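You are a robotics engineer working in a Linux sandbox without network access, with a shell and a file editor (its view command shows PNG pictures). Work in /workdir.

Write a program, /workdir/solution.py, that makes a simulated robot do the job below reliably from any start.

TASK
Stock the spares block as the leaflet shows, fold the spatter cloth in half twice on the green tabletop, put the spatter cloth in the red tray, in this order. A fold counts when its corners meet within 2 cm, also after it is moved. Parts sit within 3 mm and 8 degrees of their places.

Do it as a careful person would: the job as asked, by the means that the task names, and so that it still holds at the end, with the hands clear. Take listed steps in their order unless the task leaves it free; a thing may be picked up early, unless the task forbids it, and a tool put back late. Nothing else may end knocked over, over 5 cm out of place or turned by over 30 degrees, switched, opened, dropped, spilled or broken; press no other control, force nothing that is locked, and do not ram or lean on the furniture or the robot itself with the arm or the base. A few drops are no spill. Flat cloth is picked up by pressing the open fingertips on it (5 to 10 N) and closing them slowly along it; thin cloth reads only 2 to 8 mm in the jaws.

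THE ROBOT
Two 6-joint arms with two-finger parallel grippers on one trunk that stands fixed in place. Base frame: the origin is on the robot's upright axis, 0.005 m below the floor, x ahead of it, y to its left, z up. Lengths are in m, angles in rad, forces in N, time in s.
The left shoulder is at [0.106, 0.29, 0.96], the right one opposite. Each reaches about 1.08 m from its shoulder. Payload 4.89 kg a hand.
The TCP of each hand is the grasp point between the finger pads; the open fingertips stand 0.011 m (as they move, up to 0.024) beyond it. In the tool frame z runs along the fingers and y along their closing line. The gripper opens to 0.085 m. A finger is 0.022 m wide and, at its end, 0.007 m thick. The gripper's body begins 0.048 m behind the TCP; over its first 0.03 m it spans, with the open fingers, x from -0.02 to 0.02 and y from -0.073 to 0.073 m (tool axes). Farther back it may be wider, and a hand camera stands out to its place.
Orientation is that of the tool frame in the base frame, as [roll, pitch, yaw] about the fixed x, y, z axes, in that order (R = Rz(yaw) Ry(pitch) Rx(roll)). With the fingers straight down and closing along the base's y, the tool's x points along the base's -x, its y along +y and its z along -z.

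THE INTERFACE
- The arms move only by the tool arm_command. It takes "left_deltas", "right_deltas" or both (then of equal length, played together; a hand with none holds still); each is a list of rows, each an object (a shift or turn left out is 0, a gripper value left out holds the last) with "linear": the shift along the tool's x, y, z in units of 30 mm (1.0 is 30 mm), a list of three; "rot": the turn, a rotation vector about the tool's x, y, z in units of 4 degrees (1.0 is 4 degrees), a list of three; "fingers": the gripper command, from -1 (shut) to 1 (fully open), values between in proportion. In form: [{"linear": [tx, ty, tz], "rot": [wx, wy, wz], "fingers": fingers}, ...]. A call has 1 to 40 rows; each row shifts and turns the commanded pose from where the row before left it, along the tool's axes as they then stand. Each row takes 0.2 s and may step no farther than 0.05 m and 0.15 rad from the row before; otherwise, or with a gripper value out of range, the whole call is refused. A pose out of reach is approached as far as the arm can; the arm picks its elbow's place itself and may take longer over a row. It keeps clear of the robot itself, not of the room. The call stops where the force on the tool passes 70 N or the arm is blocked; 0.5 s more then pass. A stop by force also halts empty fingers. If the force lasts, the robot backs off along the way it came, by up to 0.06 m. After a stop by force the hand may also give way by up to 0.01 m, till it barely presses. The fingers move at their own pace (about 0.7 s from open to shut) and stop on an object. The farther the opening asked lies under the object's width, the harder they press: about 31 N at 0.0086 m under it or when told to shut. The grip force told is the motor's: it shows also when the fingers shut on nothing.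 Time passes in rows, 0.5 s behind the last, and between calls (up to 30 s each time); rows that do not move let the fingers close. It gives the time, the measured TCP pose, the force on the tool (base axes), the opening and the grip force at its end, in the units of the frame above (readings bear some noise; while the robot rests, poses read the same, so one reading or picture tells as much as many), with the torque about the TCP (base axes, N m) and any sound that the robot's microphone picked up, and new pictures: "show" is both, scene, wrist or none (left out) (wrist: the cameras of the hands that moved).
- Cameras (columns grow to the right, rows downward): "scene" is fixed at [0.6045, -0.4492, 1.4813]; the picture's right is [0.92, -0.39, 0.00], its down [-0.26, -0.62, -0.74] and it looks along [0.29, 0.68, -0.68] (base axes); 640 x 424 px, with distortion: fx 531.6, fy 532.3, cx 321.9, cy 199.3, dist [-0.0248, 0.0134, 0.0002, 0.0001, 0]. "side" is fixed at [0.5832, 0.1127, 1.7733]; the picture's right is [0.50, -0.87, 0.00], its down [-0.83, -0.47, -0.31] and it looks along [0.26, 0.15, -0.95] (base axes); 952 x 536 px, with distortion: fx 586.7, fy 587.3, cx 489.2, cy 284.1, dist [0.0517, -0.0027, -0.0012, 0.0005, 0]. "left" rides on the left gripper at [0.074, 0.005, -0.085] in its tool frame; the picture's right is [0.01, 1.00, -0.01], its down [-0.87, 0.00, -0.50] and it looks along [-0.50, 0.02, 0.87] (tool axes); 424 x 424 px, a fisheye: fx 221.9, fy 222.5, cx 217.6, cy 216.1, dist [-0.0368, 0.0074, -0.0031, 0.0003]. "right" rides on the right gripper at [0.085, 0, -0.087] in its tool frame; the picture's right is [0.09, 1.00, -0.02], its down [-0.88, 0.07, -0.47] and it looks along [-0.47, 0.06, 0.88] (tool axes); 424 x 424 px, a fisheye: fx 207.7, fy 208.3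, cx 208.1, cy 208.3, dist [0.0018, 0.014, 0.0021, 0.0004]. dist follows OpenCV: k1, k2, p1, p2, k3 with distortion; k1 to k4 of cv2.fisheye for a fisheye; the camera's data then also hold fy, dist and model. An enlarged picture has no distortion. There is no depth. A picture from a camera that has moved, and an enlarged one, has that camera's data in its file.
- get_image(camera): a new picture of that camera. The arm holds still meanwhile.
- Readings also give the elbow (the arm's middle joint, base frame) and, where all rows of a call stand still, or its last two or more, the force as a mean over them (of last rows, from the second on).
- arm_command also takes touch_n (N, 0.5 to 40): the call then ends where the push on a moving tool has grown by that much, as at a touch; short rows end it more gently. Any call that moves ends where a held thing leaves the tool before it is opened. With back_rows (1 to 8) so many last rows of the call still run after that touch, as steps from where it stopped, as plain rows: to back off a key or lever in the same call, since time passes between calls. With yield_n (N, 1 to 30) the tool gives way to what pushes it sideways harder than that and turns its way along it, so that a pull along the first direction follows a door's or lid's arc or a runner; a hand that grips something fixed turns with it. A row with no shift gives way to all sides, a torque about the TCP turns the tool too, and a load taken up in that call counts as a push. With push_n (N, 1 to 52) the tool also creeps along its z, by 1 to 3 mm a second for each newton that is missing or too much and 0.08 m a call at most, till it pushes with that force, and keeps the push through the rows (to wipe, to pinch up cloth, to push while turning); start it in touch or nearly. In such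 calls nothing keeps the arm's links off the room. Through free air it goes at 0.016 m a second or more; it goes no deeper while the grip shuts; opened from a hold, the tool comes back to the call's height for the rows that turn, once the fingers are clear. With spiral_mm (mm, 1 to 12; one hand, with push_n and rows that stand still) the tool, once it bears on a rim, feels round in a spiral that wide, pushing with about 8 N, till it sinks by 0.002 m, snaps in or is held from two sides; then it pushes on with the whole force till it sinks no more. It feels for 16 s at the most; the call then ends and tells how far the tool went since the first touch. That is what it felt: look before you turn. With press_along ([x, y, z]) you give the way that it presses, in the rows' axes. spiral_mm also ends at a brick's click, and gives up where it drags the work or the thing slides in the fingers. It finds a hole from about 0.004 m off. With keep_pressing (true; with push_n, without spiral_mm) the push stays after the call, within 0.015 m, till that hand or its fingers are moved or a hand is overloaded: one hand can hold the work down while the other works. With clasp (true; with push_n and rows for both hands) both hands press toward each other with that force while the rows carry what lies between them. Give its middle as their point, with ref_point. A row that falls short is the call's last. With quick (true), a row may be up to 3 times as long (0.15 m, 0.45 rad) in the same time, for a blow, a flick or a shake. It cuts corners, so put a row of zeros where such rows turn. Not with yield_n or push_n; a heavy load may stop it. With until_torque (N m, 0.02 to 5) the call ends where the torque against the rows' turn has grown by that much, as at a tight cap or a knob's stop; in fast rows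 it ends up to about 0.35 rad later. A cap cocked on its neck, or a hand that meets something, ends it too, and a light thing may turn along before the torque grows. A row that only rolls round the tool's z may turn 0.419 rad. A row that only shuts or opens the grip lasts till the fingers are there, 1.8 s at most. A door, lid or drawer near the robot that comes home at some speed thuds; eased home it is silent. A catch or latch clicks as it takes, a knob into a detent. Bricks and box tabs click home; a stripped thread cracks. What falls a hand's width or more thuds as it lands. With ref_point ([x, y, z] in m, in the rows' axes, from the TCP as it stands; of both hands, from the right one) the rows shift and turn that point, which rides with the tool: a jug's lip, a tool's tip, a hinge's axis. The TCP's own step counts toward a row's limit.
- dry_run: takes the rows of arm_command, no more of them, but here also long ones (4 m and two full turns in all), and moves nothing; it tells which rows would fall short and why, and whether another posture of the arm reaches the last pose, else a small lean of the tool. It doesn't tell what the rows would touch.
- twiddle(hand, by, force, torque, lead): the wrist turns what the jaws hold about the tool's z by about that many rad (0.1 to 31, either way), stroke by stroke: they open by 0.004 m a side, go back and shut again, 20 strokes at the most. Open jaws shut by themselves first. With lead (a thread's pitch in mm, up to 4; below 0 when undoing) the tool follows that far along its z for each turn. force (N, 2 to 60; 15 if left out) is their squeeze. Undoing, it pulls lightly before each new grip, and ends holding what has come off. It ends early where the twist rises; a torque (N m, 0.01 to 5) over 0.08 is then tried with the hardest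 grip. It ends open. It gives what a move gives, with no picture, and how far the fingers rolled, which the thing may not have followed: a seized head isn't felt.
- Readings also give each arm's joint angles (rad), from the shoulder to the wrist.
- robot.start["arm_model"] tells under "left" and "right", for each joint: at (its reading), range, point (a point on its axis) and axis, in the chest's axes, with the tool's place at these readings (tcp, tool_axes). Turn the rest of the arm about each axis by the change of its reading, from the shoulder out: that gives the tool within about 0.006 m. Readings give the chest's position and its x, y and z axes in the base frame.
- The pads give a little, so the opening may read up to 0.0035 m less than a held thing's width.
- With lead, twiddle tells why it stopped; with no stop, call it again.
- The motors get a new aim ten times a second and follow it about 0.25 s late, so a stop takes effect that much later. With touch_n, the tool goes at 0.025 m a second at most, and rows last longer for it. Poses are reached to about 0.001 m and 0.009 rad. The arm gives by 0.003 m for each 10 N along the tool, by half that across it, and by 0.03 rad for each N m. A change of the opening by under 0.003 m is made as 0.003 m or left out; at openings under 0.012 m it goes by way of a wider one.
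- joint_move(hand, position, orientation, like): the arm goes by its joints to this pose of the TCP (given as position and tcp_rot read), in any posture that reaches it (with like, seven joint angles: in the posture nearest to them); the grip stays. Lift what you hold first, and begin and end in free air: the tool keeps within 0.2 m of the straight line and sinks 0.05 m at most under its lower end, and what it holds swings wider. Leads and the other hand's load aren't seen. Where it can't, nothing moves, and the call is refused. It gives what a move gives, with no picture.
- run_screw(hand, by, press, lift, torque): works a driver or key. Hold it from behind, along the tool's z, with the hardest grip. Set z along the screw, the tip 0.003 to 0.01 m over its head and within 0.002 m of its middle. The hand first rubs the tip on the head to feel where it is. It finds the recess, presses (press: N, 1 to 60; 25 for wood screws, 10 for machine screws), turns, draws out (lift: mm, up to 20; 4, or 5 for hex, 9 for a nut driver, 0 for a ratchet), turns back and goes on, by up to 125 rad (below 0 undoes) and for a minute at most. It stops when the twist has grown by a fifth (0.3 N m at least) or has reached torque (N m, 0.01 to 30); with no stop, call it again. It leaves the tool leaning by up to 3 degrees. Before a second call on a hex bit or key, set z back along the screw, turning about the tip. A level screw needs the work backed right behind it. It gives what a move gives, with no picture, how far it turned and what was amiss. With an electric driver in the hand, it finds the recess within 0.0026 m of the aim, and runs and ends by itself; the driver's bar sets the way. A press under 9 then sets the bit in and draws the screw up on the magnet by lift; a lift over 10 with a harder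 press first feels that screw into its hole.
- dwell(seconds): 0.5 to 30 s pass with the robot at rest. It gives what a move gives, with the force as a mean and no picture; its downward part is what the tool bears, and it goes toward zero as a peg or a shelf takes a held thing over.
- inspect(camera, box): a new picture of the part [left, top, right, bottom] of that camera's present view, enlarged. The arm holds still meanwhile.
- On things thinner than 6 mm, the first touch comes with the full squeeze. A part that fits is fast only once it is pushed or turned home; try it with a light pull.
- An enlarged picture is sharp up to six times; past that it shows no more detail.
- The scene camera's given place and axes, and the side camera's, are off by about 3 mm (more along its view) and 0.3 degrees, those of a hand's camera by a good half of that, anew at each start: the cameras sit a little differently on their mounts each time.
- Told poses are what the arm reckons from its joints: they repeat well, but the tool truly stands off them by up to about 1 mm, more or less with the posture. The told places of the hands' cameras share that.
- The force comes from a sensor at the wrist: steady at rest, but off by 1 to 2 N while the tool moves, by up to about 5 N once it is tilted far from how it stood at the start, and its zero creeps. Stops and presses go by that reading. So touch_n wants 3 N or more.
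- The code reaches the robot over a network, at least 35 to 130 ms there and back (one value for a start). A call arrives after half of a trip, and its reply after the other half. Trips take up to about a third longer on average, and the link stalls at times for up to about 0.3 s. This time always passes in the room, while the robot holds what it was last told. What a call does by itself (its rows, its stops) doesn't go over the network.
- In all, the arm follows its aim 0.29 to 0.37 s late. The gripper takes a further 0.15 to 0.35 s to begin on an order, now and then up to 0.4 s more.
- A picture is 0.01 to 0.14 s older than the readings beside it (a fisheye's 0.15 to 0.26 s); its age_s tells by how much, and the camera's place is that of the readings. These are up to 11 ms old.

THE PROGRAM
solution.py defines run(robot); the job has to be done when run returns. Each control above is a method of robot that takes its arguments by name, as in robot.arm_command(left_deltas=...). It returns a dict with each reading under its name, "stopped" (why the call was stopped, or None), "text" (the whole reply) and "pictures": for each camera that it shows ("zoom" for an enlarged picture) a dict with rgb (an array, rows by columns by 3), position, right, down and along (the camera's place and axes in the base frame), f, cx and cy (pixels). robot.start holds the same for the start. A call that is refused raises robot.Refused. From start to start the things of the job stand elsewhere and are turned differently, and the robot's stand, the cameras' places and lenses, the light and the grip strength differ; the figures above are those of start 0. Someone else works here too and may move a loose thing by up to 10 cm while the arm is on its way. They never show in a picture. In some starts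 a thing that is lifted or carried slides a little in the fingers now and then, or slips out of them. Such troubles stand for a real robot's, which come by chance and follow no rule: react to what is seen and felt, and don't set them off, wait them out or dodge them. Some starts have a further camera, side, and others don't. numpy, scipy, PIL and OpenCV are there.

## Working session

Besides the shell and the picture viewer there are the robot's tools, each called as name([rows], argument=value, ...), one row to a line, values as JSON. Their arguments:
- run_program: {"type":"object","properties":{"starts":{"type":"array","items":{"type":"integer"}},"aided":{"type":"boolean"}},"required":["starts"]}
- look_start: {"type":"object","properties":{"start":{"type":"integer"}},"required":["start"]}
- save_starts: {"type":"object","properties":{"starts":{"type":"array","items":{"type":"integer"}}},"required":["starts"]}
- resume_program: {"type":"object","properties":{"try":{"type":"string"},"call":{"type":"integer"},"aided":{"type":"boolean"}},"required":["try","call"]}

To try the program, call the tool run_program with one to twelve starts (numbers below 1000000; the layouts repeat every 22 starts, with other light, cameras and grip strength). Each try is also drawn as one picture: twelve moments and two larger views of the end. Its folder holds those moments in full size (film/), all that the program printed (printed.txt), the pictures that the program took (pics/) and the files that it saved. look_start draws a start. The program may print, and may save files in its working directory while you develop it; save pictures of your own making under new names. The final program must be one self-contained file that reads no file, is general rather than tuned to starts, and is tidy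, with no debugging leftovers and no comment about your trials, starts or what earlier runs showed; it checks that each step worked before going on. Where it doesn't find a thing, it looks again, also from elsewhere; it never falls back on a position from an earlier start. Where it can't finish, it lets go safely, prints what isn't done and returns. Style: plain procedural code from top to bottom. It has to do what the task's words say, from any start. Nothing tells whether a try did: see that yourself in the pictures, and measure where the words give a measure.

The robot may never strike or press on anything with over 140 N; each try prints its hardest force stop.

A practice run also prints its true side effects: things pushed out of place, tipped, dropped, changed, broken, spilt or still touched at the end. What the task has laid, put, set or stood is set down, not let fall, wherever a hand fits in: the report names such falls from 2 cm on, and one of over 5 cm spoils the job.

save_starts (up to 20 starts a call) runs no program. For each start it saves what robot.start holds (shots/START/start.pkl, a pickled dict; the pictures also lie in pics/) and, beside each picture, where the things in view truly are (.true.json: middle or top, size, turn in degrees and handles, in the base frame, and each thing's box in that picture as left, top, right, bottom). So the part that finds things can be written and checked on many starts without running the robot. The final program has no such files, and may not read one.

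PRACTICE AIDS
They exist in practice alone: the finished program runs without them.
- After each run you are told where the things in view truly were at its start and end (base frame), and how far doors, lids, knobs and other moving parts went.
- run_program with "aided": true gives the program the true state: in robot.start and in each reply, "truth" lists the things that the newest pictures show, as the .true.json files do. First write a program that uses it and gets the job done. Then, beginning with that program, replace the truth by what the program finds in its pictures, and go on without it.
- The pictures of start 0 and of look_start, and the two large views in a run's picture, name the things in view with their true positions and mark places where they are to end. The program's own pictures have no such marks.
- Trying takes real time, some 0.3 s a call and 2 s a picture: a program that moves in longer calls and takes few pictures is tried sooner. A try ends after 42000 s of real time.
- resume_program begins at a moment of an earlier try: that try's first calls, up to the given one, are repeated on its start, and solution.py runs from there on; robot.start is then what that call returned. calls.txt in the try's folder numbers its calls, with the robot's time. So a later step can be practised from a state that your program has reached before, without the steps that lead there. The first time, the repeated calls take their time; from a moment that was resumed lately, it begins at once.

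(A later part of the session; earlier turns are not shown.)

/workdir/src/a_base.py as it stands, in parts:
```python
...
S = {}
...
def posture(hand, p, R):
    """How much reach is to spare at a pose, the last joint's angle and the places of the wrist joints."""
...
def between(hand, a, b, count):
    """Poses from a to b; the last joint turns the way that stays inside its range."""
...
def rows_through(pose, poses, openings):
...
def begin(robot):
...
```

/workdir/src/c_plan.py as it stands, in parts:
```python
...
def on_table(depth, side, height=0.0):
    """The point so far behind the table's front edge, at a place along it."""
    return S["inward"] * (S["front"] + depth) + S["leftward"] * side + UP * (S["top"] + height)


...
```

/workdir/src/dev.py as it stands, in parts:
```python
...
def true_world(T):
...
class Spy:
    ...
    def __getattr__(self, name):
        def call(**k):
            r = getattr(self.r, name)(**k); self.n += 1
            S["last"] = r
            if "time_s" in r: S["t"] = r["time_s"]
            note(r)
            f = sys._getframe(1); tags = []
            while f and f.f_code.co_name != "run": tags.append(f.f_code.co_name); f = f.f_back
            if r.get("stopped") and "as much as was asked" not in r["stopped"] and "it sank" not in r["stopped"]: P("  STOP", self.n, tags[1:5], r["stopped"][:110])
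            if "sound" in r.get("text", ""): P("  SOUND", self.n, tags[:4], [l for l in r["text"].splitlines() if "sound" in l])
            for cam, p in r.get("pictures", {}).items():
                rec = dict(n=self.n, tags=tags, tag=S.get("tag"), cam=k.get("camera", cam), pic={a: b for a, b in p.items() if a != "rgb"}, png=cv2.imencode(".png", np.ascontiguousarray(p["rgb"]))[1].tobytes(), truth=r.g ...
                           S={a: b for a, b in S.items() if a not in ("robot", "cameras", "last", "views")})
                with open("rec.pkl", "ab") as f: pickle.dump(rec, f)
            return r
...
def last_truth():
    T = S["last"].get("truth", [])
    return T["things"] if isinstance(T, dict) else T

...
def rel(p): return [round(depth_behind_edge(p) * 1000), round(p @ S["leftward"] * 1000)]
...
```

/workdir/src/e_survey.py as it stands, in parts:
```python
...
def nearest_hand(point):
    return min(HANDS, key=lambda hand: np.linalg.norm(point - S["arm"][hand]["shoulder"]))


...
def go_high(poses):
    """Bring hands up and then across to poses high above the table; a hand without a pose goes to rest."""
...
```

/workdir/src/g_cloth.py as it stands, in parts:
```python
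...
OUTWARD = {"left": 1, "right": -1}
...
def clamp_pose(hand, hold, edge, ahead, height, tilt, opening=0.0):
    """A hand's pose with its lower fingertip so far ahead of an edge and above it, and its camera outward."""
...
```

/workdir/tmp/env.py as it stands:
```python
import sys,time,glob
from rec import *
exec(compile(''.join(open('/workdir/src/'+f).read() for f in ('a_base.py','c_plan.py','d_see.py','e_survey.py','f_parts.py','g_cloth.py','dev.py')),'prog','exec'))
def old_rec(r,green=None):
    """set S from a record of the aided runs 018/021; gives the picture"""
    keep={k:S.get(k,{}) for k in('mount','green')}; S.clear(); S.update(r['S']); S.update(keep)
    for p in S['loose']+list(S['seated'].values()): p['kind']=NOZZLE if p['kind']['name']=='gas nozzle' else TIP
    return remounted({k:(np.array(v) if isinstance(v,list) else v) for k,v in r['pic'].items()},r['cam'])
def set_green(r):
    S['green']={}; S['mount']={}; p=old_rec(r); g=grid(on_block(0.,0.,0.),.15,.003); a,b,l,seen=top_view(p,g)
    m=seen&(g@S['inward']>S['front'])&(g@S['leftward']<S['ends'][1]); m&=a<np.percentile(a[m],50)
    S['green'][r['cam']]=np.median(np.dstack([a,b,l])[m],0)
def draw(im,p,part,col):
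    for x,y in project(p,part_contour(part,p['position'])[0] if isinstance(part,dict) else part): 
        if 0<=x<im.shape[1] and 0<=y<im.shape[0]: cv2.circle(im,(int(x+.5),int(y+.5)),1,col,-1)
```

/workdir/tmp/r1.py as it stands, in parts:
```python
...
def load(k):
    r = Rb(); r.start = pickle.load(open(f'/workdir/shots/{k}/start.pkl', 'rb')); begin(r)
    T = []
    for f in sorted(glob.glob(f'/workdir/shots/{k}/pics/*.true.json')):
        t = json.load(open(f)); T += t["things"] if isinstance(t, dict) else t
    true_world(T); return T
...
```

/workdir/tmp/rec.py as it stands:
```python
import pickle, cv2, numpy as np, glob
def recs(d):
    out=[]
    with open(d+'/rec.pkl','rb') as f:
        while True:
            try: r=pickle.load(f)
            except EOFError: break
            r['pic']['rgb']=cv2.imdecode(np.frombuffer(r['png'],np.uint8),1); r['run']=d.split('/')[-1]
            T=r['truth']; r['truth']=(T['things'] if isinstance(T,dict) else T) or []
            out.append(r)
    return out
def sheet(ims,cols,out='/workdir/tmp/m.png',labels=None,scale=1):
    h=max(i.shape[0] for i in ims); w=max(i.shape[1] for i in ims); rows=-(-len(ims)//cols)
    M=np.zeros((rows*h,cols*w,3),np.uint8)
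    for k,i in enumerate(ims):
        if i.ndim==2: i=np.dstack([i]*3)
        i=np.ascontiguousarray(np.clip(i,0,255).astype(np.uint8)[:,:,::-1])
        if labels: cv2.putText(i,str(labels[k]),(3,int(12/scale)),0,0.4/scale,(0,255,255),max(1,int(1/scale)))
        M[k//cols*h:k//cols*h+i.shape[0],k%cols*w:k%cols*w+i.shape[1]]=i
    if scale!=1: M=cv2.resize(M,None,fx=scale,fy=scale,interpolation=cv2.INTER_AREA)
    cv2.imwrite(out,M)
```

```bash
cd /workdir && cat > sum <<'E'
#!/bin/bash
# sum NNN : short logs of a batch + top views of the cloth in tmp/m.png
cd /workdir; for d in runs/$1_*; do echo == $d; grep -v "peek\|survey (.*seated [08]\|seen_edge\| go (\|hover_over" $d/log.txt | sed 's/TRUE \[\[.*\]\] top/top/; s/see_cloth (\w*) -> //; s/ open [0-9.]*//' | cut -c1-${W:-140}; cat $d/printed.txt; done; cd tmp; SK=${SK:-2} R=0.16 python r4.py ../runs/$1_*; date
E
chmod +x sum; sed -i 's/labels=lab)$/labels=lab,scale=float(os.environ.get("Z",.7)))/' tmp/r4.py; ./sum 043
```

```text
== runs/043_start46
162 327 [207, 96]@-2.0 303x278 f0.96 top 26 GAP 286 294 max 393
172 349 [131, 125]@1.7 304x284 f0.95 top 22 GAP 288 292 max 394
177 clamp [-16, 118] -> ('(0.1078,-0.1500)', '0.0117') top 21 GAP 283 288 max 390 w 1.6 1.6 g 44 44
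189 390 [107, 137]@-5.0 150x283 f0.95 top 19 GAP 10 6 max 277
198 410 [112, 136]@-0.1 285x151 f0.95 top 20 GAP 10 7 max 277
203 clamp [-26, 139] -> ('(0.0419,-0.3500)', '0.0191') top 22 GAP 10 8 max 270 w 2.7 2.7 g 44 44
  SHORT 204 165 (0.0159,0.1224,-0.3000)
213 444 [160, 146]@-25.1 147x163 f0.94 top 36 GAP 10 8 max 35
222 465 [70, 148]@-40.4 162x153 f0.93 top 30 GAP 11 8 max 36
227 clamp [-32, 143] -> ('(0,0.0000)', '0.0287') top 30 GAP 9 8 max 31 w 21.8 5.1 g 0 5
242 505 [327, 429]@-8.7 157x215 f0.91 top 57 GAP 219 7 max 246
Stopped: the cloth lies in a heap. Not done: fold the spatter cloth twice and put it in the red tray.
== runs/043_start54
160 290 update_block ({},(0.0040,0.0040,0.0400,0.0000),0.3300) -> False 
164 294 [217, 199]@-0.5 301x280 f0.96 top 23 GAP 287 293 max 394
174 318 [132, 205]@0.2 303x286 f0.95 top 9 GAP 286 290 max 394
179 clamp [-17, 202] -> ('(0.1086,0.0000)', '0.0141') top 13 GAP 284 286 max 391 w 2.0 2.0 g 40 40
191 358 [95, 204]@-1.4 150x284 f0.97 top 14 GAP 8 5 max 277
200 378 [116, 202]@-1.4 283x153 f0.96 top 14 GAP 8 5 max 278
205 clamp [-20, 212] -> ('(0.0455,-0.3500)', '0.0130') top 22 GAP 9 5 max 271 w 2.9 2.9 g 40 40
  SHORT 206 178 (0.0166,0.1277,-0.3000)
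  SHORT 210 3 (-0.0230,0.0140,-0.6000)
  SHORT 213 94 (0.0080,0.0980,-0.6000,0.0220)
217 414 [177, 208]@42.3 172x159 f0.89 top 30 GAP 11 5 max 67
227 441 [70, 197]@-35.8 165x176 f0.86 top 30 GAP 10 5 max 64
232 clamp [-22, 180] -> ('(0,0.0000)', '0.0192') top 30 GAP 11 5 max 65 w 21.6 2.0 g 0 41
247 481 [336, 515]@-6.7 217x151 f0.77 top 54 GAP 33 18 max 117
Stopped: the cloth lies in a heap. Not done: fold the spatter cloth twice and put it in the red tray.
== runs/043_start57
162 329 [227, 75]@0.0 306x278 f0.96 top 26 GAP 290 293 max 394
172 351 [144, 67]@-3.6 307x282 f0.96 top 15 GAP 286 292 max 394
179 clamp [-3, 76] -> None top 14 GAP 286 292 max 394 w 20.0 19.7 g 0 0
181 373 [144, 67]@-3.2 306x281 f0.96 top 14 GAP 286 292 max 394
191 392 [166, 66]@0.0 286x286 f0.95 top 16 GAP 275 260 max 381
201 410 [128, 71]@0.0 304x278 f0.96 top 12 GAP 284 290 max 392
206 clamp [-18, 72] -> ('(0.1080,0.0000)', '0.0150') top 16 GAP 283 288 max 392 w 1.6 1.6 g 37 37
218 449 [105, 68]@-5.0 147x291 f0.96 top 15 GAP 12 5 max 276
227 468 [119, 72]@9.8 287x152 f0.96 top 13 GAP 12 8 max 279
232 clamp [-16, 47] -> ('(0.0496,-0.3500)', '0.0094') top 21 GAP 12 12 max 271 w 4.1 2.4 g 3 37
  SHORT 233 201 (0.0173,0.1330,-0.3000)
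242 503 [105, 71]@17.1 144x155 f0.90 top 24 GAP 10 9 max 16
251 525 [59, 67]@29.5 153x148 f0.91 top 22 GAP 10 14 max 18
256 clamp [-23, 88] -> ('(0,0.0000)', '0.0202') top 26 GAP 11 10 max 25 w 4.1 22.4 g 36 0
  SHORT 257 3 (0.0500,0.2670,0.2000)
271 565 [375, 400]@-6.7 150x160 f0.95 top 27 GAP 7 5 max 14
Stopped: the cloth lies on the tray's rim. Not done: fold the spatter cloth twice and put it in the red tray.
== runs/043_start63
143 276 survey (left,0) -> left top 0.7357 sc 0.974 blk (0.7346,0.5303,4.8853) front 0.615@6.8 ends (-0.4129,0.5768) seated 7 loose (cL[648,
170 337 [230, 85]@0.9 307x279 f0.95 top 26 GAP 290 294 max 394
180 358 [131, 83]@-0.1 304x283 f0.95 top 11 GAP 286 291 max 393
185 clamp [-18, 84] -> ('(0.1066,0.0000)', '0.0145') top 13 GAP 286 288 max 392 w 1.6 2.0 g 43 43
  SHORT 186 5 (0,0.3047,0)
197 397 [92, 83]@0.3 151x287 f0.96 top 14 GAP 11 8 max 279
206 416 [115, 80]@1.9 285x152 f0.96 top 14 GAP 10 7 max 277
211 clamp [-19, 77] -> ('(0.0470,-0.3500)', '0.0122') top 18 GAP 8 7 max 272 w 2.8 3.2 g 43 10
  SHORT 212 205 (0.0168,0.1291,-0.3000)
221 449 [81, 81]@3.3 141x156 f0.97 top 20 GAP 4 7 max 16
231 473 [66, 78]@39.9 151x146 f0.97 top 20 GAP 4 8 max 16
236 clamp [-33, 85] -> ('(0,0.0000)', '0.0296') top 23 GAP 4 7 max 19 w 4.4 21.6 g 43 0
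  SHORT 237 6 (0.0500,0.2671,0.2000)
251 512 [372, 371]@-0.6 150x158 f0.96 top 21 GAP 2 9 max 12
== runs/043_start71
161 298 [248, 54]@4.7 307x279 f0.96 top 26 GAP 290 293 max 394
171 322 [136, 90]@4.5 308x285 f0.95 top 23 GAP 286 291 max 392
176 clamp [-12, 75] -> ('(0.1079,-0.4500)', '0.0038') top 23 GAP 283 290 max 389 w 1.9 1.6 g 33 33
  SHORT 177 3 (0,0.3190,0)
188 363 [119, 106]@-6.8 152x282 f0.96 top 16 GAP 7 12 max 272
197 383 [117, 117]@-26.5 283x153 f0.95 top 16 GAP 7 12 max 272
197 383 shape_as_expected (right) -> None 
198 383 [117, 116]@-26.3 284x153 f0.95 top 16 GAP 7 12 max 272
207 400 [82, 119]@-24.9 283x155 f0.87 top 17 GAP 20 15 max 250
207 400 shape_as_expected (right) -> None 
208 400 [82, 118]@-24.6 282x155 f0.87 top 17 GAP 20 15 max 250
Stopped: the cloth lies in a heap. Not done: fold the spatter cloth twice and put it in the red tray.
== runs/043_start81
  STOP 38 ['move_together', 'move', 'go', 'g'] stopped in row 6 (right hand): the held thing left the tool; the commanded pose is now the me
38 61 seat_part (right,gS[772, -102, 746]s0.77,1) -> False 
42 64 survey (right,0) -> right top 0.7459 sc 0.998 blk (0.7812,-0.2407,3.9252) front 0.574@-46.2 ends (-0.2986,0.5391) seated 1 loose (gL[7
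  STOP 82 ['move_together', 'move', 'go', 'g'] stopped in row 5 (right hand): the held thing left the tool; the commanded pose is now the me
82 140 seat_part (right,gS[640, -229, 746]s0.77,3) -> False 
86 143 survey (right,0) -> right top 0.7459 sc 0.998 blk (0.7814,-0.2406,3.9210) front 0.576@-45.8 ends (-0.2986,0.5353) seated 3 loose (gL[
197 372 [248, 68]@-3.2 305x281 f0.96 top 21 GAP 288 293 max 393
207 396 [130, 105]@-0.1 299x282 f0.97 top 8 GAP 284 289 max 392
212 clamp [-15, 107] -> ('(0.1075,-0.4500)', '0.0070') top 20 GAP 282 289 max 391 w 1.9 1.6 g 28 28
224 437 [104, 112]@-2.6 151x284 f0.98 top 10 GAP 8 8 max 275
233 456 [114, 151]@-3.1 279x155 f0.97 top 11 GAP 7 8 max 273
  SHORT 235 50 (-0.0100,-0.0310,1.0000,0.0620)
238 clamp [-22, 162] -> ('(0.0457,-0.5000)', '0.0133') top 20 GAP 8 6 max 271 w 2.4 3.2 g 27 28
  SHORT 239 152 (0.0163,0.1253,-0.3000)
250 493 [144, 146]@-3.5 177x154 f0.95 top 18 GAP 8 8 max 82
Stopped: the cloth lies in a heap. Not done: fold the spatter cloth twice and put it in the red tray.
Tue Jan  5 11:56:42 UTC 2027
```

View /workdir/tmp/m.png

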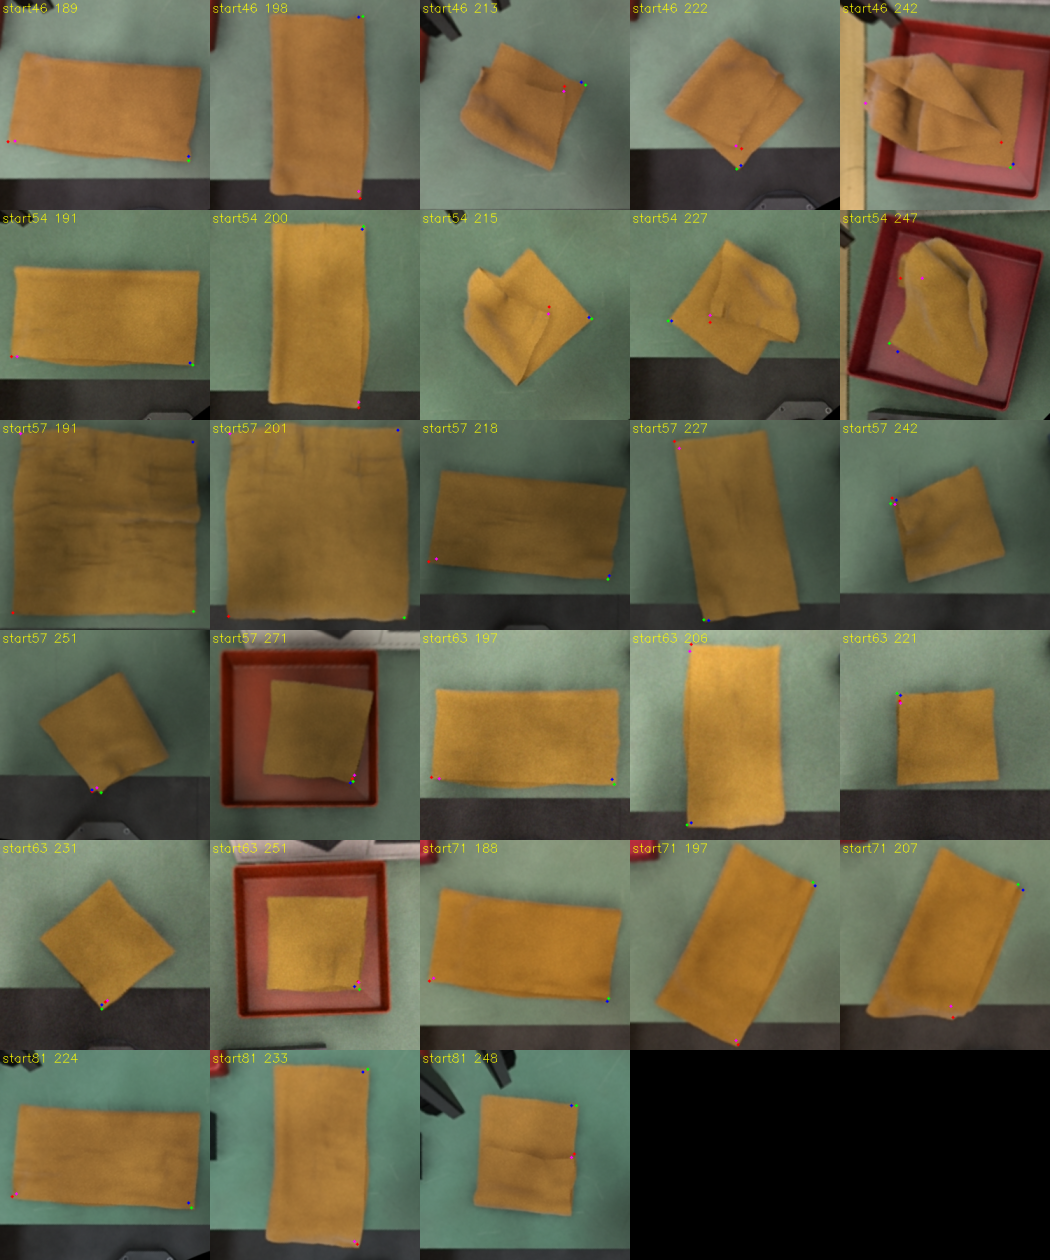

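```bash
cd /workdir
python - <<'E'
p='/workdir/src/dev.py'; s=open(p).read()
s=s.replace('''            if "sound" in r.get''','''            with open("texts.txt", "a") as tf: print("#", self.n, name, tags[:5], {a: (len(b) if "deltas" in a else b) for a, b in k.items()}, "\\n" + r.get("text", ""), file=tf)
            if "sound" in r.get''')
open(p,'w').write(s)
E
./mk dev2 x18
```

```text
(no output)
```

resume_program(try="043_start54", call=191, aided=true)

```text
start 54: the program ran to its end; ended at 402 s after 20 calls; force stops 2, the hardest at 101 N; side effects: none; picture: runs/044_start54/film.png
truly, at the start (base frame, m): spares block middle [0.885, -0.13, 0.767], turned -139.0 degrees; gas nozzle middle [0.881, 0.008, 0.77], turned 124.0 degrees; contact tip middle [0.753, -0.137, 0.748], turned 15.0 degrees; gas nozzle middle [0.565, -0.315, 0.77], turned 177.0 degrees; contact tip middle [0.716, -0.224, 0.748], turned 39.0 degrees; gas nozzle middle [0.823, -0.041, 0.77], turned -112.0 degrees; contact tip middle [0.78, -0.208, 0.748], turned 41.0 degrees; gas nozzle middle [0.917, -0.012, 0.77], turned -35.0 degrees; contact tip middle [0.801, -0.307, 0.748], turned 32.0 degrees; spatter cloth middle [0.709, -0.42, 0.743], its own corners [[0.697, -0.218, 0.743], [0.506, -0.422, 0.744], [0.731, -0.61, 0.743], [0.895, -0.429, 0.743]], 96% lying open; green tabletop top [0.524, -0.8, 0.742], turned -134.0 degrees; red tray top [0.998, -0.279, 0.746], turned -147.0 degrees; blue work t-shirt middle [0.372, -0.693, 0.764], its own corners (two of the hem, then the upper outer ends) [[0.563, -0.604, 0.743], [0.41, -0.65, 0.743], [0.43, -0.798, 0.754], [0.514, -0.656, 0.758]], the middle of its top edge [0.269, -0.819, 0.783], 23%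 lying open; short steel tube middle [0.86, 0.217, 0.802], turned -86.0 degrees
truly, at the end (base frame, m): spares block middle [0.885, -0.131, 0.767], turned -139.0 degrees; gas nozzle middle [0.883, -0.163, 0.795], turned 142.0 degrees; contact tip middle [0.853, -0.128, 0.779], turned 30.0 degrees; gas nozzle middle [0.848, -0.192, 0.795], turned -154.0 degrees; contact tip middle [0.819, -0.157, 0.779], turned 30.0 degrees; gas nozzle middle [0.917, -0.133, 0.795], turned -96.0 degrees; contact tip middle [0.921, -0.07, 0.779], turned 53.0 degrees; gas nozzle middle [0.95, -0.104, 0.795], turned -7.0 degrees; contact tip middle [0.887, -0.099, 0.779], turned 30.0 degrees; spatter cloth middle [0.638, -0.351, 0.744], its own corners [[0.5, -0.284, 0.736], [0.674, -0.5, 0.746], [0.675, -0.496, 0.743], [0.501, -0.291, 0.736]], 50% lying open; green tabletop top [0.524, -0.8, 0.742], turned -134.0 degrees; red tray top [0.998, -0.279, 0.746], turned -147.0 degrees
```

resume_program(try="043_start71", call=188, aided=true)

```text
start 71: the program ran to its end; ended at 384 s after 12 calls; force stops 0; side effects: none; picture: runs/045_start71/film.png
truly, at the start (base frame, m): spares block middle [0.815, -0.185, 0.763], turned -122.0 degrees; gas nozzle middle [0.789, -0.11, 0.765], turned 91.0 degrees; contact tip middle [0.711, -0.198, 0.746], turned 51.0 degrees; gas nozzle middle [0.618, -0.265, 0.765], turned -103.0 degrees; contact tip middle [0.67, -0.249, 0.746], turned 45.0 degrees; gas nozzle middle [0.732, -0.149, 0.765], turned 32.0 degrees; contact tip middle [0.738, -0.267, 0.746], turned 60.0 degrees; gas nozzle middle [0.584, -0.312, 0.765], turned -107.0 degrees; contact tip middle [0.737, -0.34, 0.746], turned 65.0 degrees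; spatter cloth middle [0.688, -0.517, 0.742], its own corners [[0.649, -0.318, 0.741], [0.488, -0.546, 0.742], [0.736, -0.702, 0.741], [0.875, -0.5, 0.741]], 97% lying open; green tabletop top [0.519, -0.874, 0.74], turned -131.0 degrees; red tray top [0.951, -0.359, 0.744], turned -126.0 degrees; degreaser spray bottle middle [0.82, 0.174, 0.853], turned 65.0 degrees; blue work t-shirt middle [0.36, -0.778, 0.763], its own corners (two of the hem, then the upper outer ends) [[0.545, -0.676, 0.742], [0.396, -0.732, 0.741], [0.426, -0.878, 0.753], [0.5, -0.731, 0.756]], the middle of its top edge [0.266, -0.911, 0.781], 23% lying open; jig star knob middle [0.802, 0.341, 0.753], turned 175.0 degrees; spacer sleeve middle [0.878, 0.311, 0.757], turned -35.0 degrees
truly, at the end (base frame, m): spares block middle [0.815, -0.185, 0.763], turned -122.0 degrees; gas nozzle middle [0.863, -0.143, 0.788], turned 150.0 degrees; contact tip middle [0.786, -0.191, 0.773], turned 45.0 degrees; gas nozzle middle [0.82, -0.212, 0.788], turned -69.0 degrees; contact tip middle [0.765, -0.225, 0.773], turned 91.0 degrees; gas nozzle middle [0.843, -0.179, 0.788], turned 64.0 degrees; contact tip middle [0.829, -0.122, 0.773], turned 28.0 degrees; gas nozzle middle [0.799, -0.247, 0.788], turned -66.0 degrees; contact tip middle [0.808, -0.157, 0.773], turned 48.0 degrees; spatter cloth middle [0.627, -0.387, 0.743], its own corners [[0.521, -0.278, 0.735], [0.614, -0.533, 0.756], [0.608, -0.536, 0.746], [0.527, -0.279, 0.732]], 50% lying open; green tabletop top [0.519, -0.874, 0.74], turned -131.0 degrees; red tray top [0.951, -0.359, 0.744], turned -126.0 degrees; red tray middle [0.951, -0.359, 0.757], turned -126.0 degrees; round frame foot middle [0.701, 0.438, 0.761], turned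 10.0 degrees
```

```bash
cd /workdir && for k in 2 1; do d=$(./last $k); echo == $d; cut -c1-150 $d/log.txt; done; grep -v "^left_\|^right_\|^chest\|^time_s" $(./last 2)/texts.txt | cut -c1-330 | sed -n '/^# 1[5-9] /,/^# 23 /p' | head -40
```

```text
== /workdir/runs/044_start54
2 0 see_cloth (right) -> [95, 197]@-2.0 150x284 f0.96 TRUE [[32,341,3],[17,64,3],[20,68,1],[33,333,1]] top 14 open 0.51 GAP 8 5 max 277
11 378 see_cloth (right) -> [120, 188]@-5.7 284x154 f0.95 TRUE [[-31,141,1],[247,112,3],[243,115,1],[-23,140,0]] top 14 open 0.5 GAP 8 5 max 280
  STOP 16 ['work_fingers', 'clamp_overhang', 'clamp_overhang', 'fold_second'] stopped in row 3 (right hand): the force on the tool passed its limit at
  STOP 18 ['move_together', 'carry_cloth', 'carry_cloth', 'clamp_overhang'] stopped in row 2 (left hand): the force on the tool passed its limit at 10
  SHORT 18 81 (-0.0600,0.0300,1.0000,0.0620)
18 clamp [-15, 210] -> None TRUE [[-31,145,23],[241,109,4],[239,112,1],[-24,141,17]] top 23 open 0.5 GAP 10 5 max 275 w 32.8 20.4 g 1 0
20 401 see_cloth (right) -> [117, 189]@-6.6 280x155 f0.96 TRUE [[-34,143,-6],[241,109,4],[239,112,1],[-28,139,-6]] top 15 open 0.5 GAP 7 5 max 278
== /workdir/runs/045_start71
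2 0 see_cloth (right) -> [119, 109]@-6.5 153x284 f0.96 TRUE [[68,254,4],[45,-16,16],[39,-16,6],[72,250,1]] top 16 open 0.49 GAP 7 12 max 272
11 383 see_cloth (right) -> [117, 117]@-30.7 285x154 f0.95 TRUE [[-36,132,-5],[202,1,16],[199,-6,6],[-31,135,-8]] top 16 open 0.5 GAP 7 12 max 272
11 383 shape_as_expected (right) -> None 
12 383 see_cloth (right) -> [117, 117]@-30.6 285x154 f0.95 TRUE [[-36,132,-5],[202,1,16],[199,-6,6],[-31,135,-8]] top 16 open 0.5 GAP 7 12 max 272
# 15 arm_command ['send', 'work_fingers', 'clamp_overhang', 'clamp_overhang', 'fold_second'] {'left_deltas': 12, 'right_deltas': 12} 
left joints allow a turn about the tool's z of: [1.047, -4.887]
right joints allow a turn about the tool's z of: [4.189, -1.92]
# 16 arm_command ['send', 'work_fingers', 'clamp_overhang', 'clamp_overhang', 'fold_second'] {'left_deltas': 7, 'right_deltas': 7} 
left joints allow a turn about the tool's z of: [1.047, -4.887]
right joints allow a turn about the tool's z of: [4.189, -1.92]
stops so far: 1, the hardest at 91 N
stopped in row 3 (right hand): the force on the tool passed its limit at 91 N (the readings are from after the stop); the commanded pose is now the measured one
# 17 arm_command ['send', 'work_fingers', 'clamp_overhang', 'clamp_overhang', 'fold_second'] {'left_deltas': 3, 'right_deltas': 3} 
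left joints allow a turn about the tool's z of: [1.047, -4.887]
right joints allow a turn about the tool's z of: [4.189, -1.92]
stops so far: 1, the hardest at 91 N
# 18 arm_command ['send', 'move_together', 'carry_cloth', 'carry_cloth', 'clamp_overhang'] {'left_deltas': 4, 'right_deltas': 4} 
left joints allow a turn about the tool's z of: [1.047, -4.887]
right joints allow a turn about the tool's z of: [4.189, -1.92]
stops so far: 2, the hardest at 101 N
stopped in row 2 (left hand): the force on the tool passed its limit at 101 N (the readings are from after the stop); the commanded pose is now the measured one
# 19 arm_command ['send', 'move_together', 'go_high', 'see_cloth', 'g'] {'left_deltas': 34, 'right_deltas': 34} 
left joints allow a turn about the tool's z of: [2.618, -3.316]
right joints allow a turn about the tool's z of: [2.967, -2.967]
stops so far: 2, the hardest at 101 N
# 20 get_image ['look', 'see_cloth', 'g'] {'camera': 'right'} 
taken
```

```bash
cd /workdir && cat > tmp/tx.py <<'E'
import sys,re,numpy as np
t=open(sys.argv[1]+'/texts.txt').read().split('\n# ')
for b in t:
    b=b.lstrip('# '); n=int(b.split()[0])
    if int(sys.argv[2])<=n<=int(sys.argv[3]) and 'left_position' in b:
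        print(n,re.findall(r"'(\w+)'",b.split('\n')[0].split(']')[0])[1:4], re.search(r'time_s: (.*)',b).group(1))
        for h in sys.argv[4:] or ('left','right'):
            g=lambda k:np.array(eval(re.search(h+'_'+k+r': (.*)',b).group(1)))
            print('  ',h[0],g('position').round(3).tolist(),'F',g('ft_force').round().astype(int).tolist(),'M',g('moment').round(2).tolist(),'w',g('width'),'q',g('joint angles').round(2).tolist())
        for l in b.split('\n')[1:]:
            if not re.match('left|right|chest|time_s|stops so',l) and l: print('     ',l[:300])
E
python tmp/tx.py runs/044_start54 12 18; python tmp/tx.py runs/045_start71 4 9 right
```

```text
12 ['move_together', 'go_high', 'clamp_overhang'] 383.8
   l [0.548, -0.165, 0.9] F [1, 4, 0] M [-0.39, 0.08, -0.2] w 0.0216 q [0.57, 0.62, 0.0, 1.76, 2.99, 1.16, -1.94]
   r [0.477, -0.241, 0.899] F [-2, 0, 0] M [0.07, -0.17, 0.05] w 0.0852 q [0.32, 0.18, 0.0, 2.53, 3.33, 1.97, -0.92]
13 ['move_together', 'carry_cloth', 'carry_cloth'] 385.9
   l [0.591, -0.216, 0.747] F [2, 5, 0] M [-0.31, 0.14, -0.5] w 0.0616 q [0.58, 1.11, 0.0, 1.56, 3.6, 1.13, -1.88]
   r [0.531, -0.281, 0.747] F [-4, 1, 0] M [-0.05, -0.33, 0.07] w 0.062 q [0.28, 1.02, 0.0, 2.36, 4.26, 2.14, -1.15]
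14 ['move_together', 'carry_cloth', 'carry_cloth'] 387.4
   l [0.598, -0.223, 0.747] F [2, 5, 1] M [-0.32, 0.14, -0.48] w 0.0616 q [0.59, 1.13, 0.0, 1.52, 3.58, 1.13, -1.88]
   r [0.537, -0.288, 0.747] F [-4, 1, 0] M [-0.03, -0.35, 0.07] w 0.062 q [0.26, 1.02, 0.0, 2.35, 4.27, 2.12, -1.17]
15 ['work_fingers', 'clamp_overhang', 'clamp_overhang'] 390.6
   l [0.594, -0.213, 0.742] F [9, -6, -32] M [-0.88, 0.35, -0.42] w 0.0308 q [0.57, 1.12, 0.0, 1.56, 3.61, 1.11, -1.87]
   r [0.528, -0.284, 0.741] F [6, -2, -42] M [0.37, -0.72, 0.13] w 0.0328 q [0.27, 1.05, 0.0, 2.36, 4.31, 2.13, -1.15]
16 ['work_fingers', 'clamp_overhang', 'clamp_overhang'] 391.6
   l [0.594, -0.213, 0.742] F [6, 5, -15] M [-0.6, 0.16, -0.37] w 0.0308 q [0.57, 1.13, 0.0, 1.56, 3.62, 1.1, -1.87]
   r [0.524, -0.281, 0.742] F [-2, -3, -16] M [0.15, -0.62, 0.09] w 0.03 q [0.28, 1.05, 0.0, 2.37, 4.3, 2.14, -1.14]
      stopped in row 3 (right hand): the force on the tool passed its limit at 91 N (the readings are from after the stop); the commanded pose is now the measured one
17 ['work_fingers', 'clamp_overhang', 'clamp_overhang'] 393.0
   l [0.594, -0.213, 0.742] F [21, -10, -58] M [-1.31, 0.33, -0.61] w 0.0308 q [0.57, 1.12, 0.0, 1.56, 3.6, 1.1, -1.87]
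   r [0.522, -0.28, 0.766] F [-5, 3, 1] M [-0.06, -0.33, 0.05] w 0.02 q [0.29, 0.95, 0.0, 2.41, 4.21, 2.14, -1.13]
18 ['move_together', 'carry_cloth', 'carry_cloth'] 393.9
   l [0.593, -0.212, 0.744] F [4, 4, -9] M [-0.25, 0.18, -0.41] w 0.0328 q [0.57, 1.13, 0.0, 1.55, 3.63, 1.09, -1.86]
   r [0.52, -0.279, 0.766] F [-4, 1, 0] M [-0.06, -0.37, 0.12] w 0.0204 q [0.29, 0.95, 0.0, 2.41, 4.2, 2.15, -1.13]
      stopped in row 2 (left hand): the force on the tool passed its limit at 101 N (the readings are from after the stop); the commanded pose is now the measured one
4 ['move_together', 'slide_cloth', 'g'] 367.4
   r [0.623, -0.397, 0.791] F [0, 0, 1] M [0.0, 0.0, 0.01] w 0.0848 q [-0.2, 0.48, 0.0, 1.96, 2.45, 1.57, 0.64]
6 ['move_together', 'slide_cloth', 'g'] 368.9
   r [0.623, -0.397, 0.762] F [0, 0, 1] M [-0.02, -0.05, 0.02] w 0.0848 q [-0.2, 0.55, 0.0, 1.98, 2.52, 1.57, 0.64]
7 ['slide_cloth', 'g', 'turn_to_edge'] 371.0
   r [0.623, -0.397, 0.758] F [-1, 0, 1] M [-0.02, -0.1, 0.01] w 0.0848 q [-0.2, 0.55, 0.0, 1.98, 2.53, 1.57, 0.64]
8 ['move_together', 'slide_cloth', 'g'] 378.1
   r [0.632, -0.378, 0.753] F [0, 0, 3] M [-0.02, -0.06, 0.0] w 0.0851 q [-0.16, 0.58, 0.0, 1.95, 2.53, 1.57, -1.01]
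9 ['move_together', 'slide_cloth', 'g'] 379.4
   r [0.631, -0.377, 0.791] F [0, 0, 0] M [-0.08, -0.03, -0.04] w 0.0848 q [-0.16, 0.5, 0.0, 1.94, 2.44, 1.57, -1.01]
```

```bash
cd /workdir
cd tmp && cat > r9.py <<'E'
exec(open('/workdir/tmp/env.py').read())
for d in sys.argv[1:]:
    for r in recs(d):
        if "peek" in r["tags"] and "fold_second" in r["tags"]:
            S["green"]={}; S["mount"]={}; old_rec(r)
            print(d[-7:],r["n"],[(h[0],rel(p+.024*R[:,2]),round((p[2]-S["top"])*1000),round(math.atan2(R[:,2]@S["inward"],-R[2,2]),2),"spare %.2f roll %.2f"%posture(h,p,R)[:2]) for h,(p,R) in S["pose"].items()])
E
python r9.py ../runs/043_*; sed -n 209,214p ../runs/043_start63/calls.txt;  sed -n 14,20p ../runs/042_start74/calls.txt
```

```text
start46 205 [('l', [-61, 182], 26, 0.98, 'spare 0.31 roll 1.79'), ('r', [-53, 98], 24, 0.96, 'spare 0.55 roll -1.15')]
start46 209 [('l', [181, 193], 35, 0.41, 'spare 0.02 roll 2.02'), ('r', [164, 113], 32, -0.57, 'spare 0.25 roll -1.34')]
start54 207 [('l', [-76, 258], 29, 0.96, 'spare 0.32 roll 1.91'), ('r', [-72, 167], 28, 0.97, 'spare 0.54 roll -0.93')]
start54 211 [('l', [190, 270], 33, 0.65, 'spare 0.02 roll 2.31'), ('r', [159, 187], 33, -0.49, 'spare 0.32 roll -1.06')]
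start57 234 [('l', [-100, 96], 36, 0.97, 'spare 0.54 roll 1.51'), ('r', [-104, -3], 37, 0.97, 'spare 0.48 roll -1.38')]
start57 238 [('l', [116, 113], 33, -0.31, 'spare 0.21 roll 1.05'), ('r', [179, 39], 38, -0.36, 'spare 0.02 roll -2.10')]
start63 213 [('l', [-104, 124], 35, 0.97, 'spare 0.58 roll 1.58'), ('r', [-112, 30], 38, 0.98, 'spare 0.40 roll -1.42')]
start63 217 [('l', [125, 130], 33, -0.6, 'spare 0.12 roll 1.62'), ('r', [132, 36], 36, -0.31, 'spare 0.02 roll -1.55')]
start81 240 [('l', [-31, 208], 20, 0.94, 'spare 0.27 roll 1.99'), ('r', [-17, 117], 17, 0.99, 'spare 0.56 roll -0.90')]
start81 244 [('l', [130, 193], 35, 0.23, 'spare 0.02 roll 2.13'), ('r', [119, 102], 33, -0.58, 'spare 0.35 roll -1.30')]
209 424.3 s arm_command
210 427.4 s arm_command
211 429.6 s arm_command
212 432.1 s arm_command
213 432.1 s inspect
214 432.2 s get_image
14 23.7 s arm_command
15 23.8 s get_image
16 24.1 s inspect
17 24.7 s inspect
18 26.9 s inspect
19 32.6 s arm_command
20 35.5 s arm_command
```

```bash
cd /workdir && cat > src/x19.py <<'E'

def run(robot):
    begin(Spy(robot)); T = []
    for cam in ("scene", "left", "right"):
        S["robot"].get_image(camera=cam); T += last_truth()
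    true_world(T); go_high({}); hand = nearest_hand(S["tray"].mean(0)); out = []
    base = S["arm"][hand]["shoulder"] @ S["leftward"]
    for side in (-0.05, 0.03, 0.11, 0.19):
        for swing in (-0.45, -0.2, 0, 0.35):
            for height in (-0.025, 0.06):
                hold = {hand: (0, -OUTWARD[hand] * swing)}; rim = (on_table(0, side + 0.1 * (hand == "left")), S["inward"], 0)
                poses = [clamp_pose(hand, hold, rim, a, height, 1.0) for a in np.arange(0.08, -0.2, -0.01)]
                pre = between(hand, S["aim"][hand], poses[0], 10)
                r = robot.dry_run(**{hand + "_deltas": rows_through(S["aim"][hand], pre + poses, [])})
                out.append((hand, side, swing, height, pre + poses, r["text"], {k: v for k, v in r.items() if k not in ("text", "pictures", "truth")}))
    pickle.dump((out, {k: S[k] for k in ("arm", "inward", "leftward", "front", "top")}), open("dry.pkl", "wb"))
E
./mk dev2 x19
```

```text
(no output)
```

run_program(starts=[15], aided=true)

```text
start 15: the program ran to its end; ended at 5 s after 36 calls; force stops 0; side effects: none; picture: runs/046_start15/film.png
truly, at the start (base frame, m): spares block middle [0.782, -0.24, 0.769], turned -135.0 degrees; gas nozzle middle [0.772, -0.102, 0.772], turned 69.0 degrees; contact tip middle [0.664, -0.276, 0.752], turned 39.0 degrees; gas nozzle middle [0.641, -0.229, 0.772], turned -41.0 degrees; contact tip middle [0.615, -0.279, 0.752], turned 35.0 degrees; gas nozzle middle [0.725, -0.141, 0.772], turned 77.0 degrees; contact tip middle [0.703, -0.33, 0.752], turned 47.0 degrees; gas nozzle middle [0.891, -0.177, 0.772], turned -92.0 degrees; contact tip middle [0.654, -0.357, 0.752], turned 45.0 degrees; spatter cloth middle [0.622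, -0.539, 0.748], its own corners [[0.63, -0.337, 0.747], [0.42, -0.52, 0.748], [0.625, -0.731, 0.747], [0.807, -0.567, 0.747]], 97% lying open; green tabletop top [0.412, -0.887, 0.746], turned -136.0 degrees; red tray top [0.922, -0.366, 0.75], turned -130.0 degrees; blue work t-shirt middle [0.263, -0.776, 0.769], its own corners (two of the hem, then the upper outer ends) [[0.456, -0.692, 0.748], [0.302, -0.734, 0.748], [0.319, -0.882, 0.759], [0.406, -0.743, 0.762]], the middle of its top edge [0.157, -0.9, 0.787], 23% lying open; round frame foot middle [0.75, 0.431, 0.765], turned -46.0 degrees; round frame foot middle [0.766, 0.388, 0.765], turned -66.0 degrees; round frame foot middle [0.793, 0.473, 0.765], turned -46.0 degrees
truly, at the end (base frame, m): spares block middle [0.782, -0.24, 0.769], turned -135.0 degrees; gas nozzle middle [0.772, -0.102, 0.772], turned 69.0 degrees; contact tip middle [0.664, -0.276, 0.752], turned 39.0 degrees; gas nozzle middle [0.641, -0.229, 0.772], turned -41.0 degrees; contact tip middle [0.615, -0.279, 0.752], turned 35.0 degrees; gas nozzle middle [0.725, -0.141, 0.772], turned 77.0 degrees; contact tip middle [0.703, -0.33, 0.752], turned 47.0 degrees; gas nozzle middle [0.891, -0.177, 0.772], turned -92.0 degrees; contact tip middle [0.654, -0.357, 0.752], turned 45.0 degrees; spatter cloth middle [0.622, -0.539, 0.748], its own corners [[0.63, -0.337, 0.747], [0.42, -0.52, 0.748], [0.625, -0.731, 0.747], [0.807, -0.567, 0.747]], 97% lying open; green tabletop top [0.412, -0.887, 0.746], turned -136.0 degrees; red tray top [0.922, -0.366, 0.75], turned -130.0 degrees
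```

```bash
cd /workdir/tmp && cat > r10.py <<'E'
exec(open('/workdir/tmp/env.py').read())
out,s=pickle.load(open(sys.argv[1]+'/dry.pkl','rb')); S.update(s)
print(out[7][5][:700]); print(str(out[7][6])[:200]); print(out[24][5][:400])
E
python r10.py $(../last)
```

```text
right hand would fall short: row 7, 8, 9, 10, 11, 12, 13, 14, 15, 16, 17, 18, 19, 20, 21, 22, 23, 24, 25, 26, 27, 28, 29, 30, 31, 32, 33, 34, 35, 36, 37, 38, 39 (row 7: the arm would meet the robot's body; short by 0.021 m and 0.105 rad; no clear posture reaches the last pose from here)
{'stopped': None, 'right hand would fall short': "row 7, 8, 9, 10, 11, 12, 13, 14, 15, 16, 17, 18, 19, 20, 21, 22, 23, 24, 25, 26, 27, 28, 29, 30, 31, 32, 33, 34, 35, 36, 37, 38, 39 (row 7: the arm wo
every row is in reach
```

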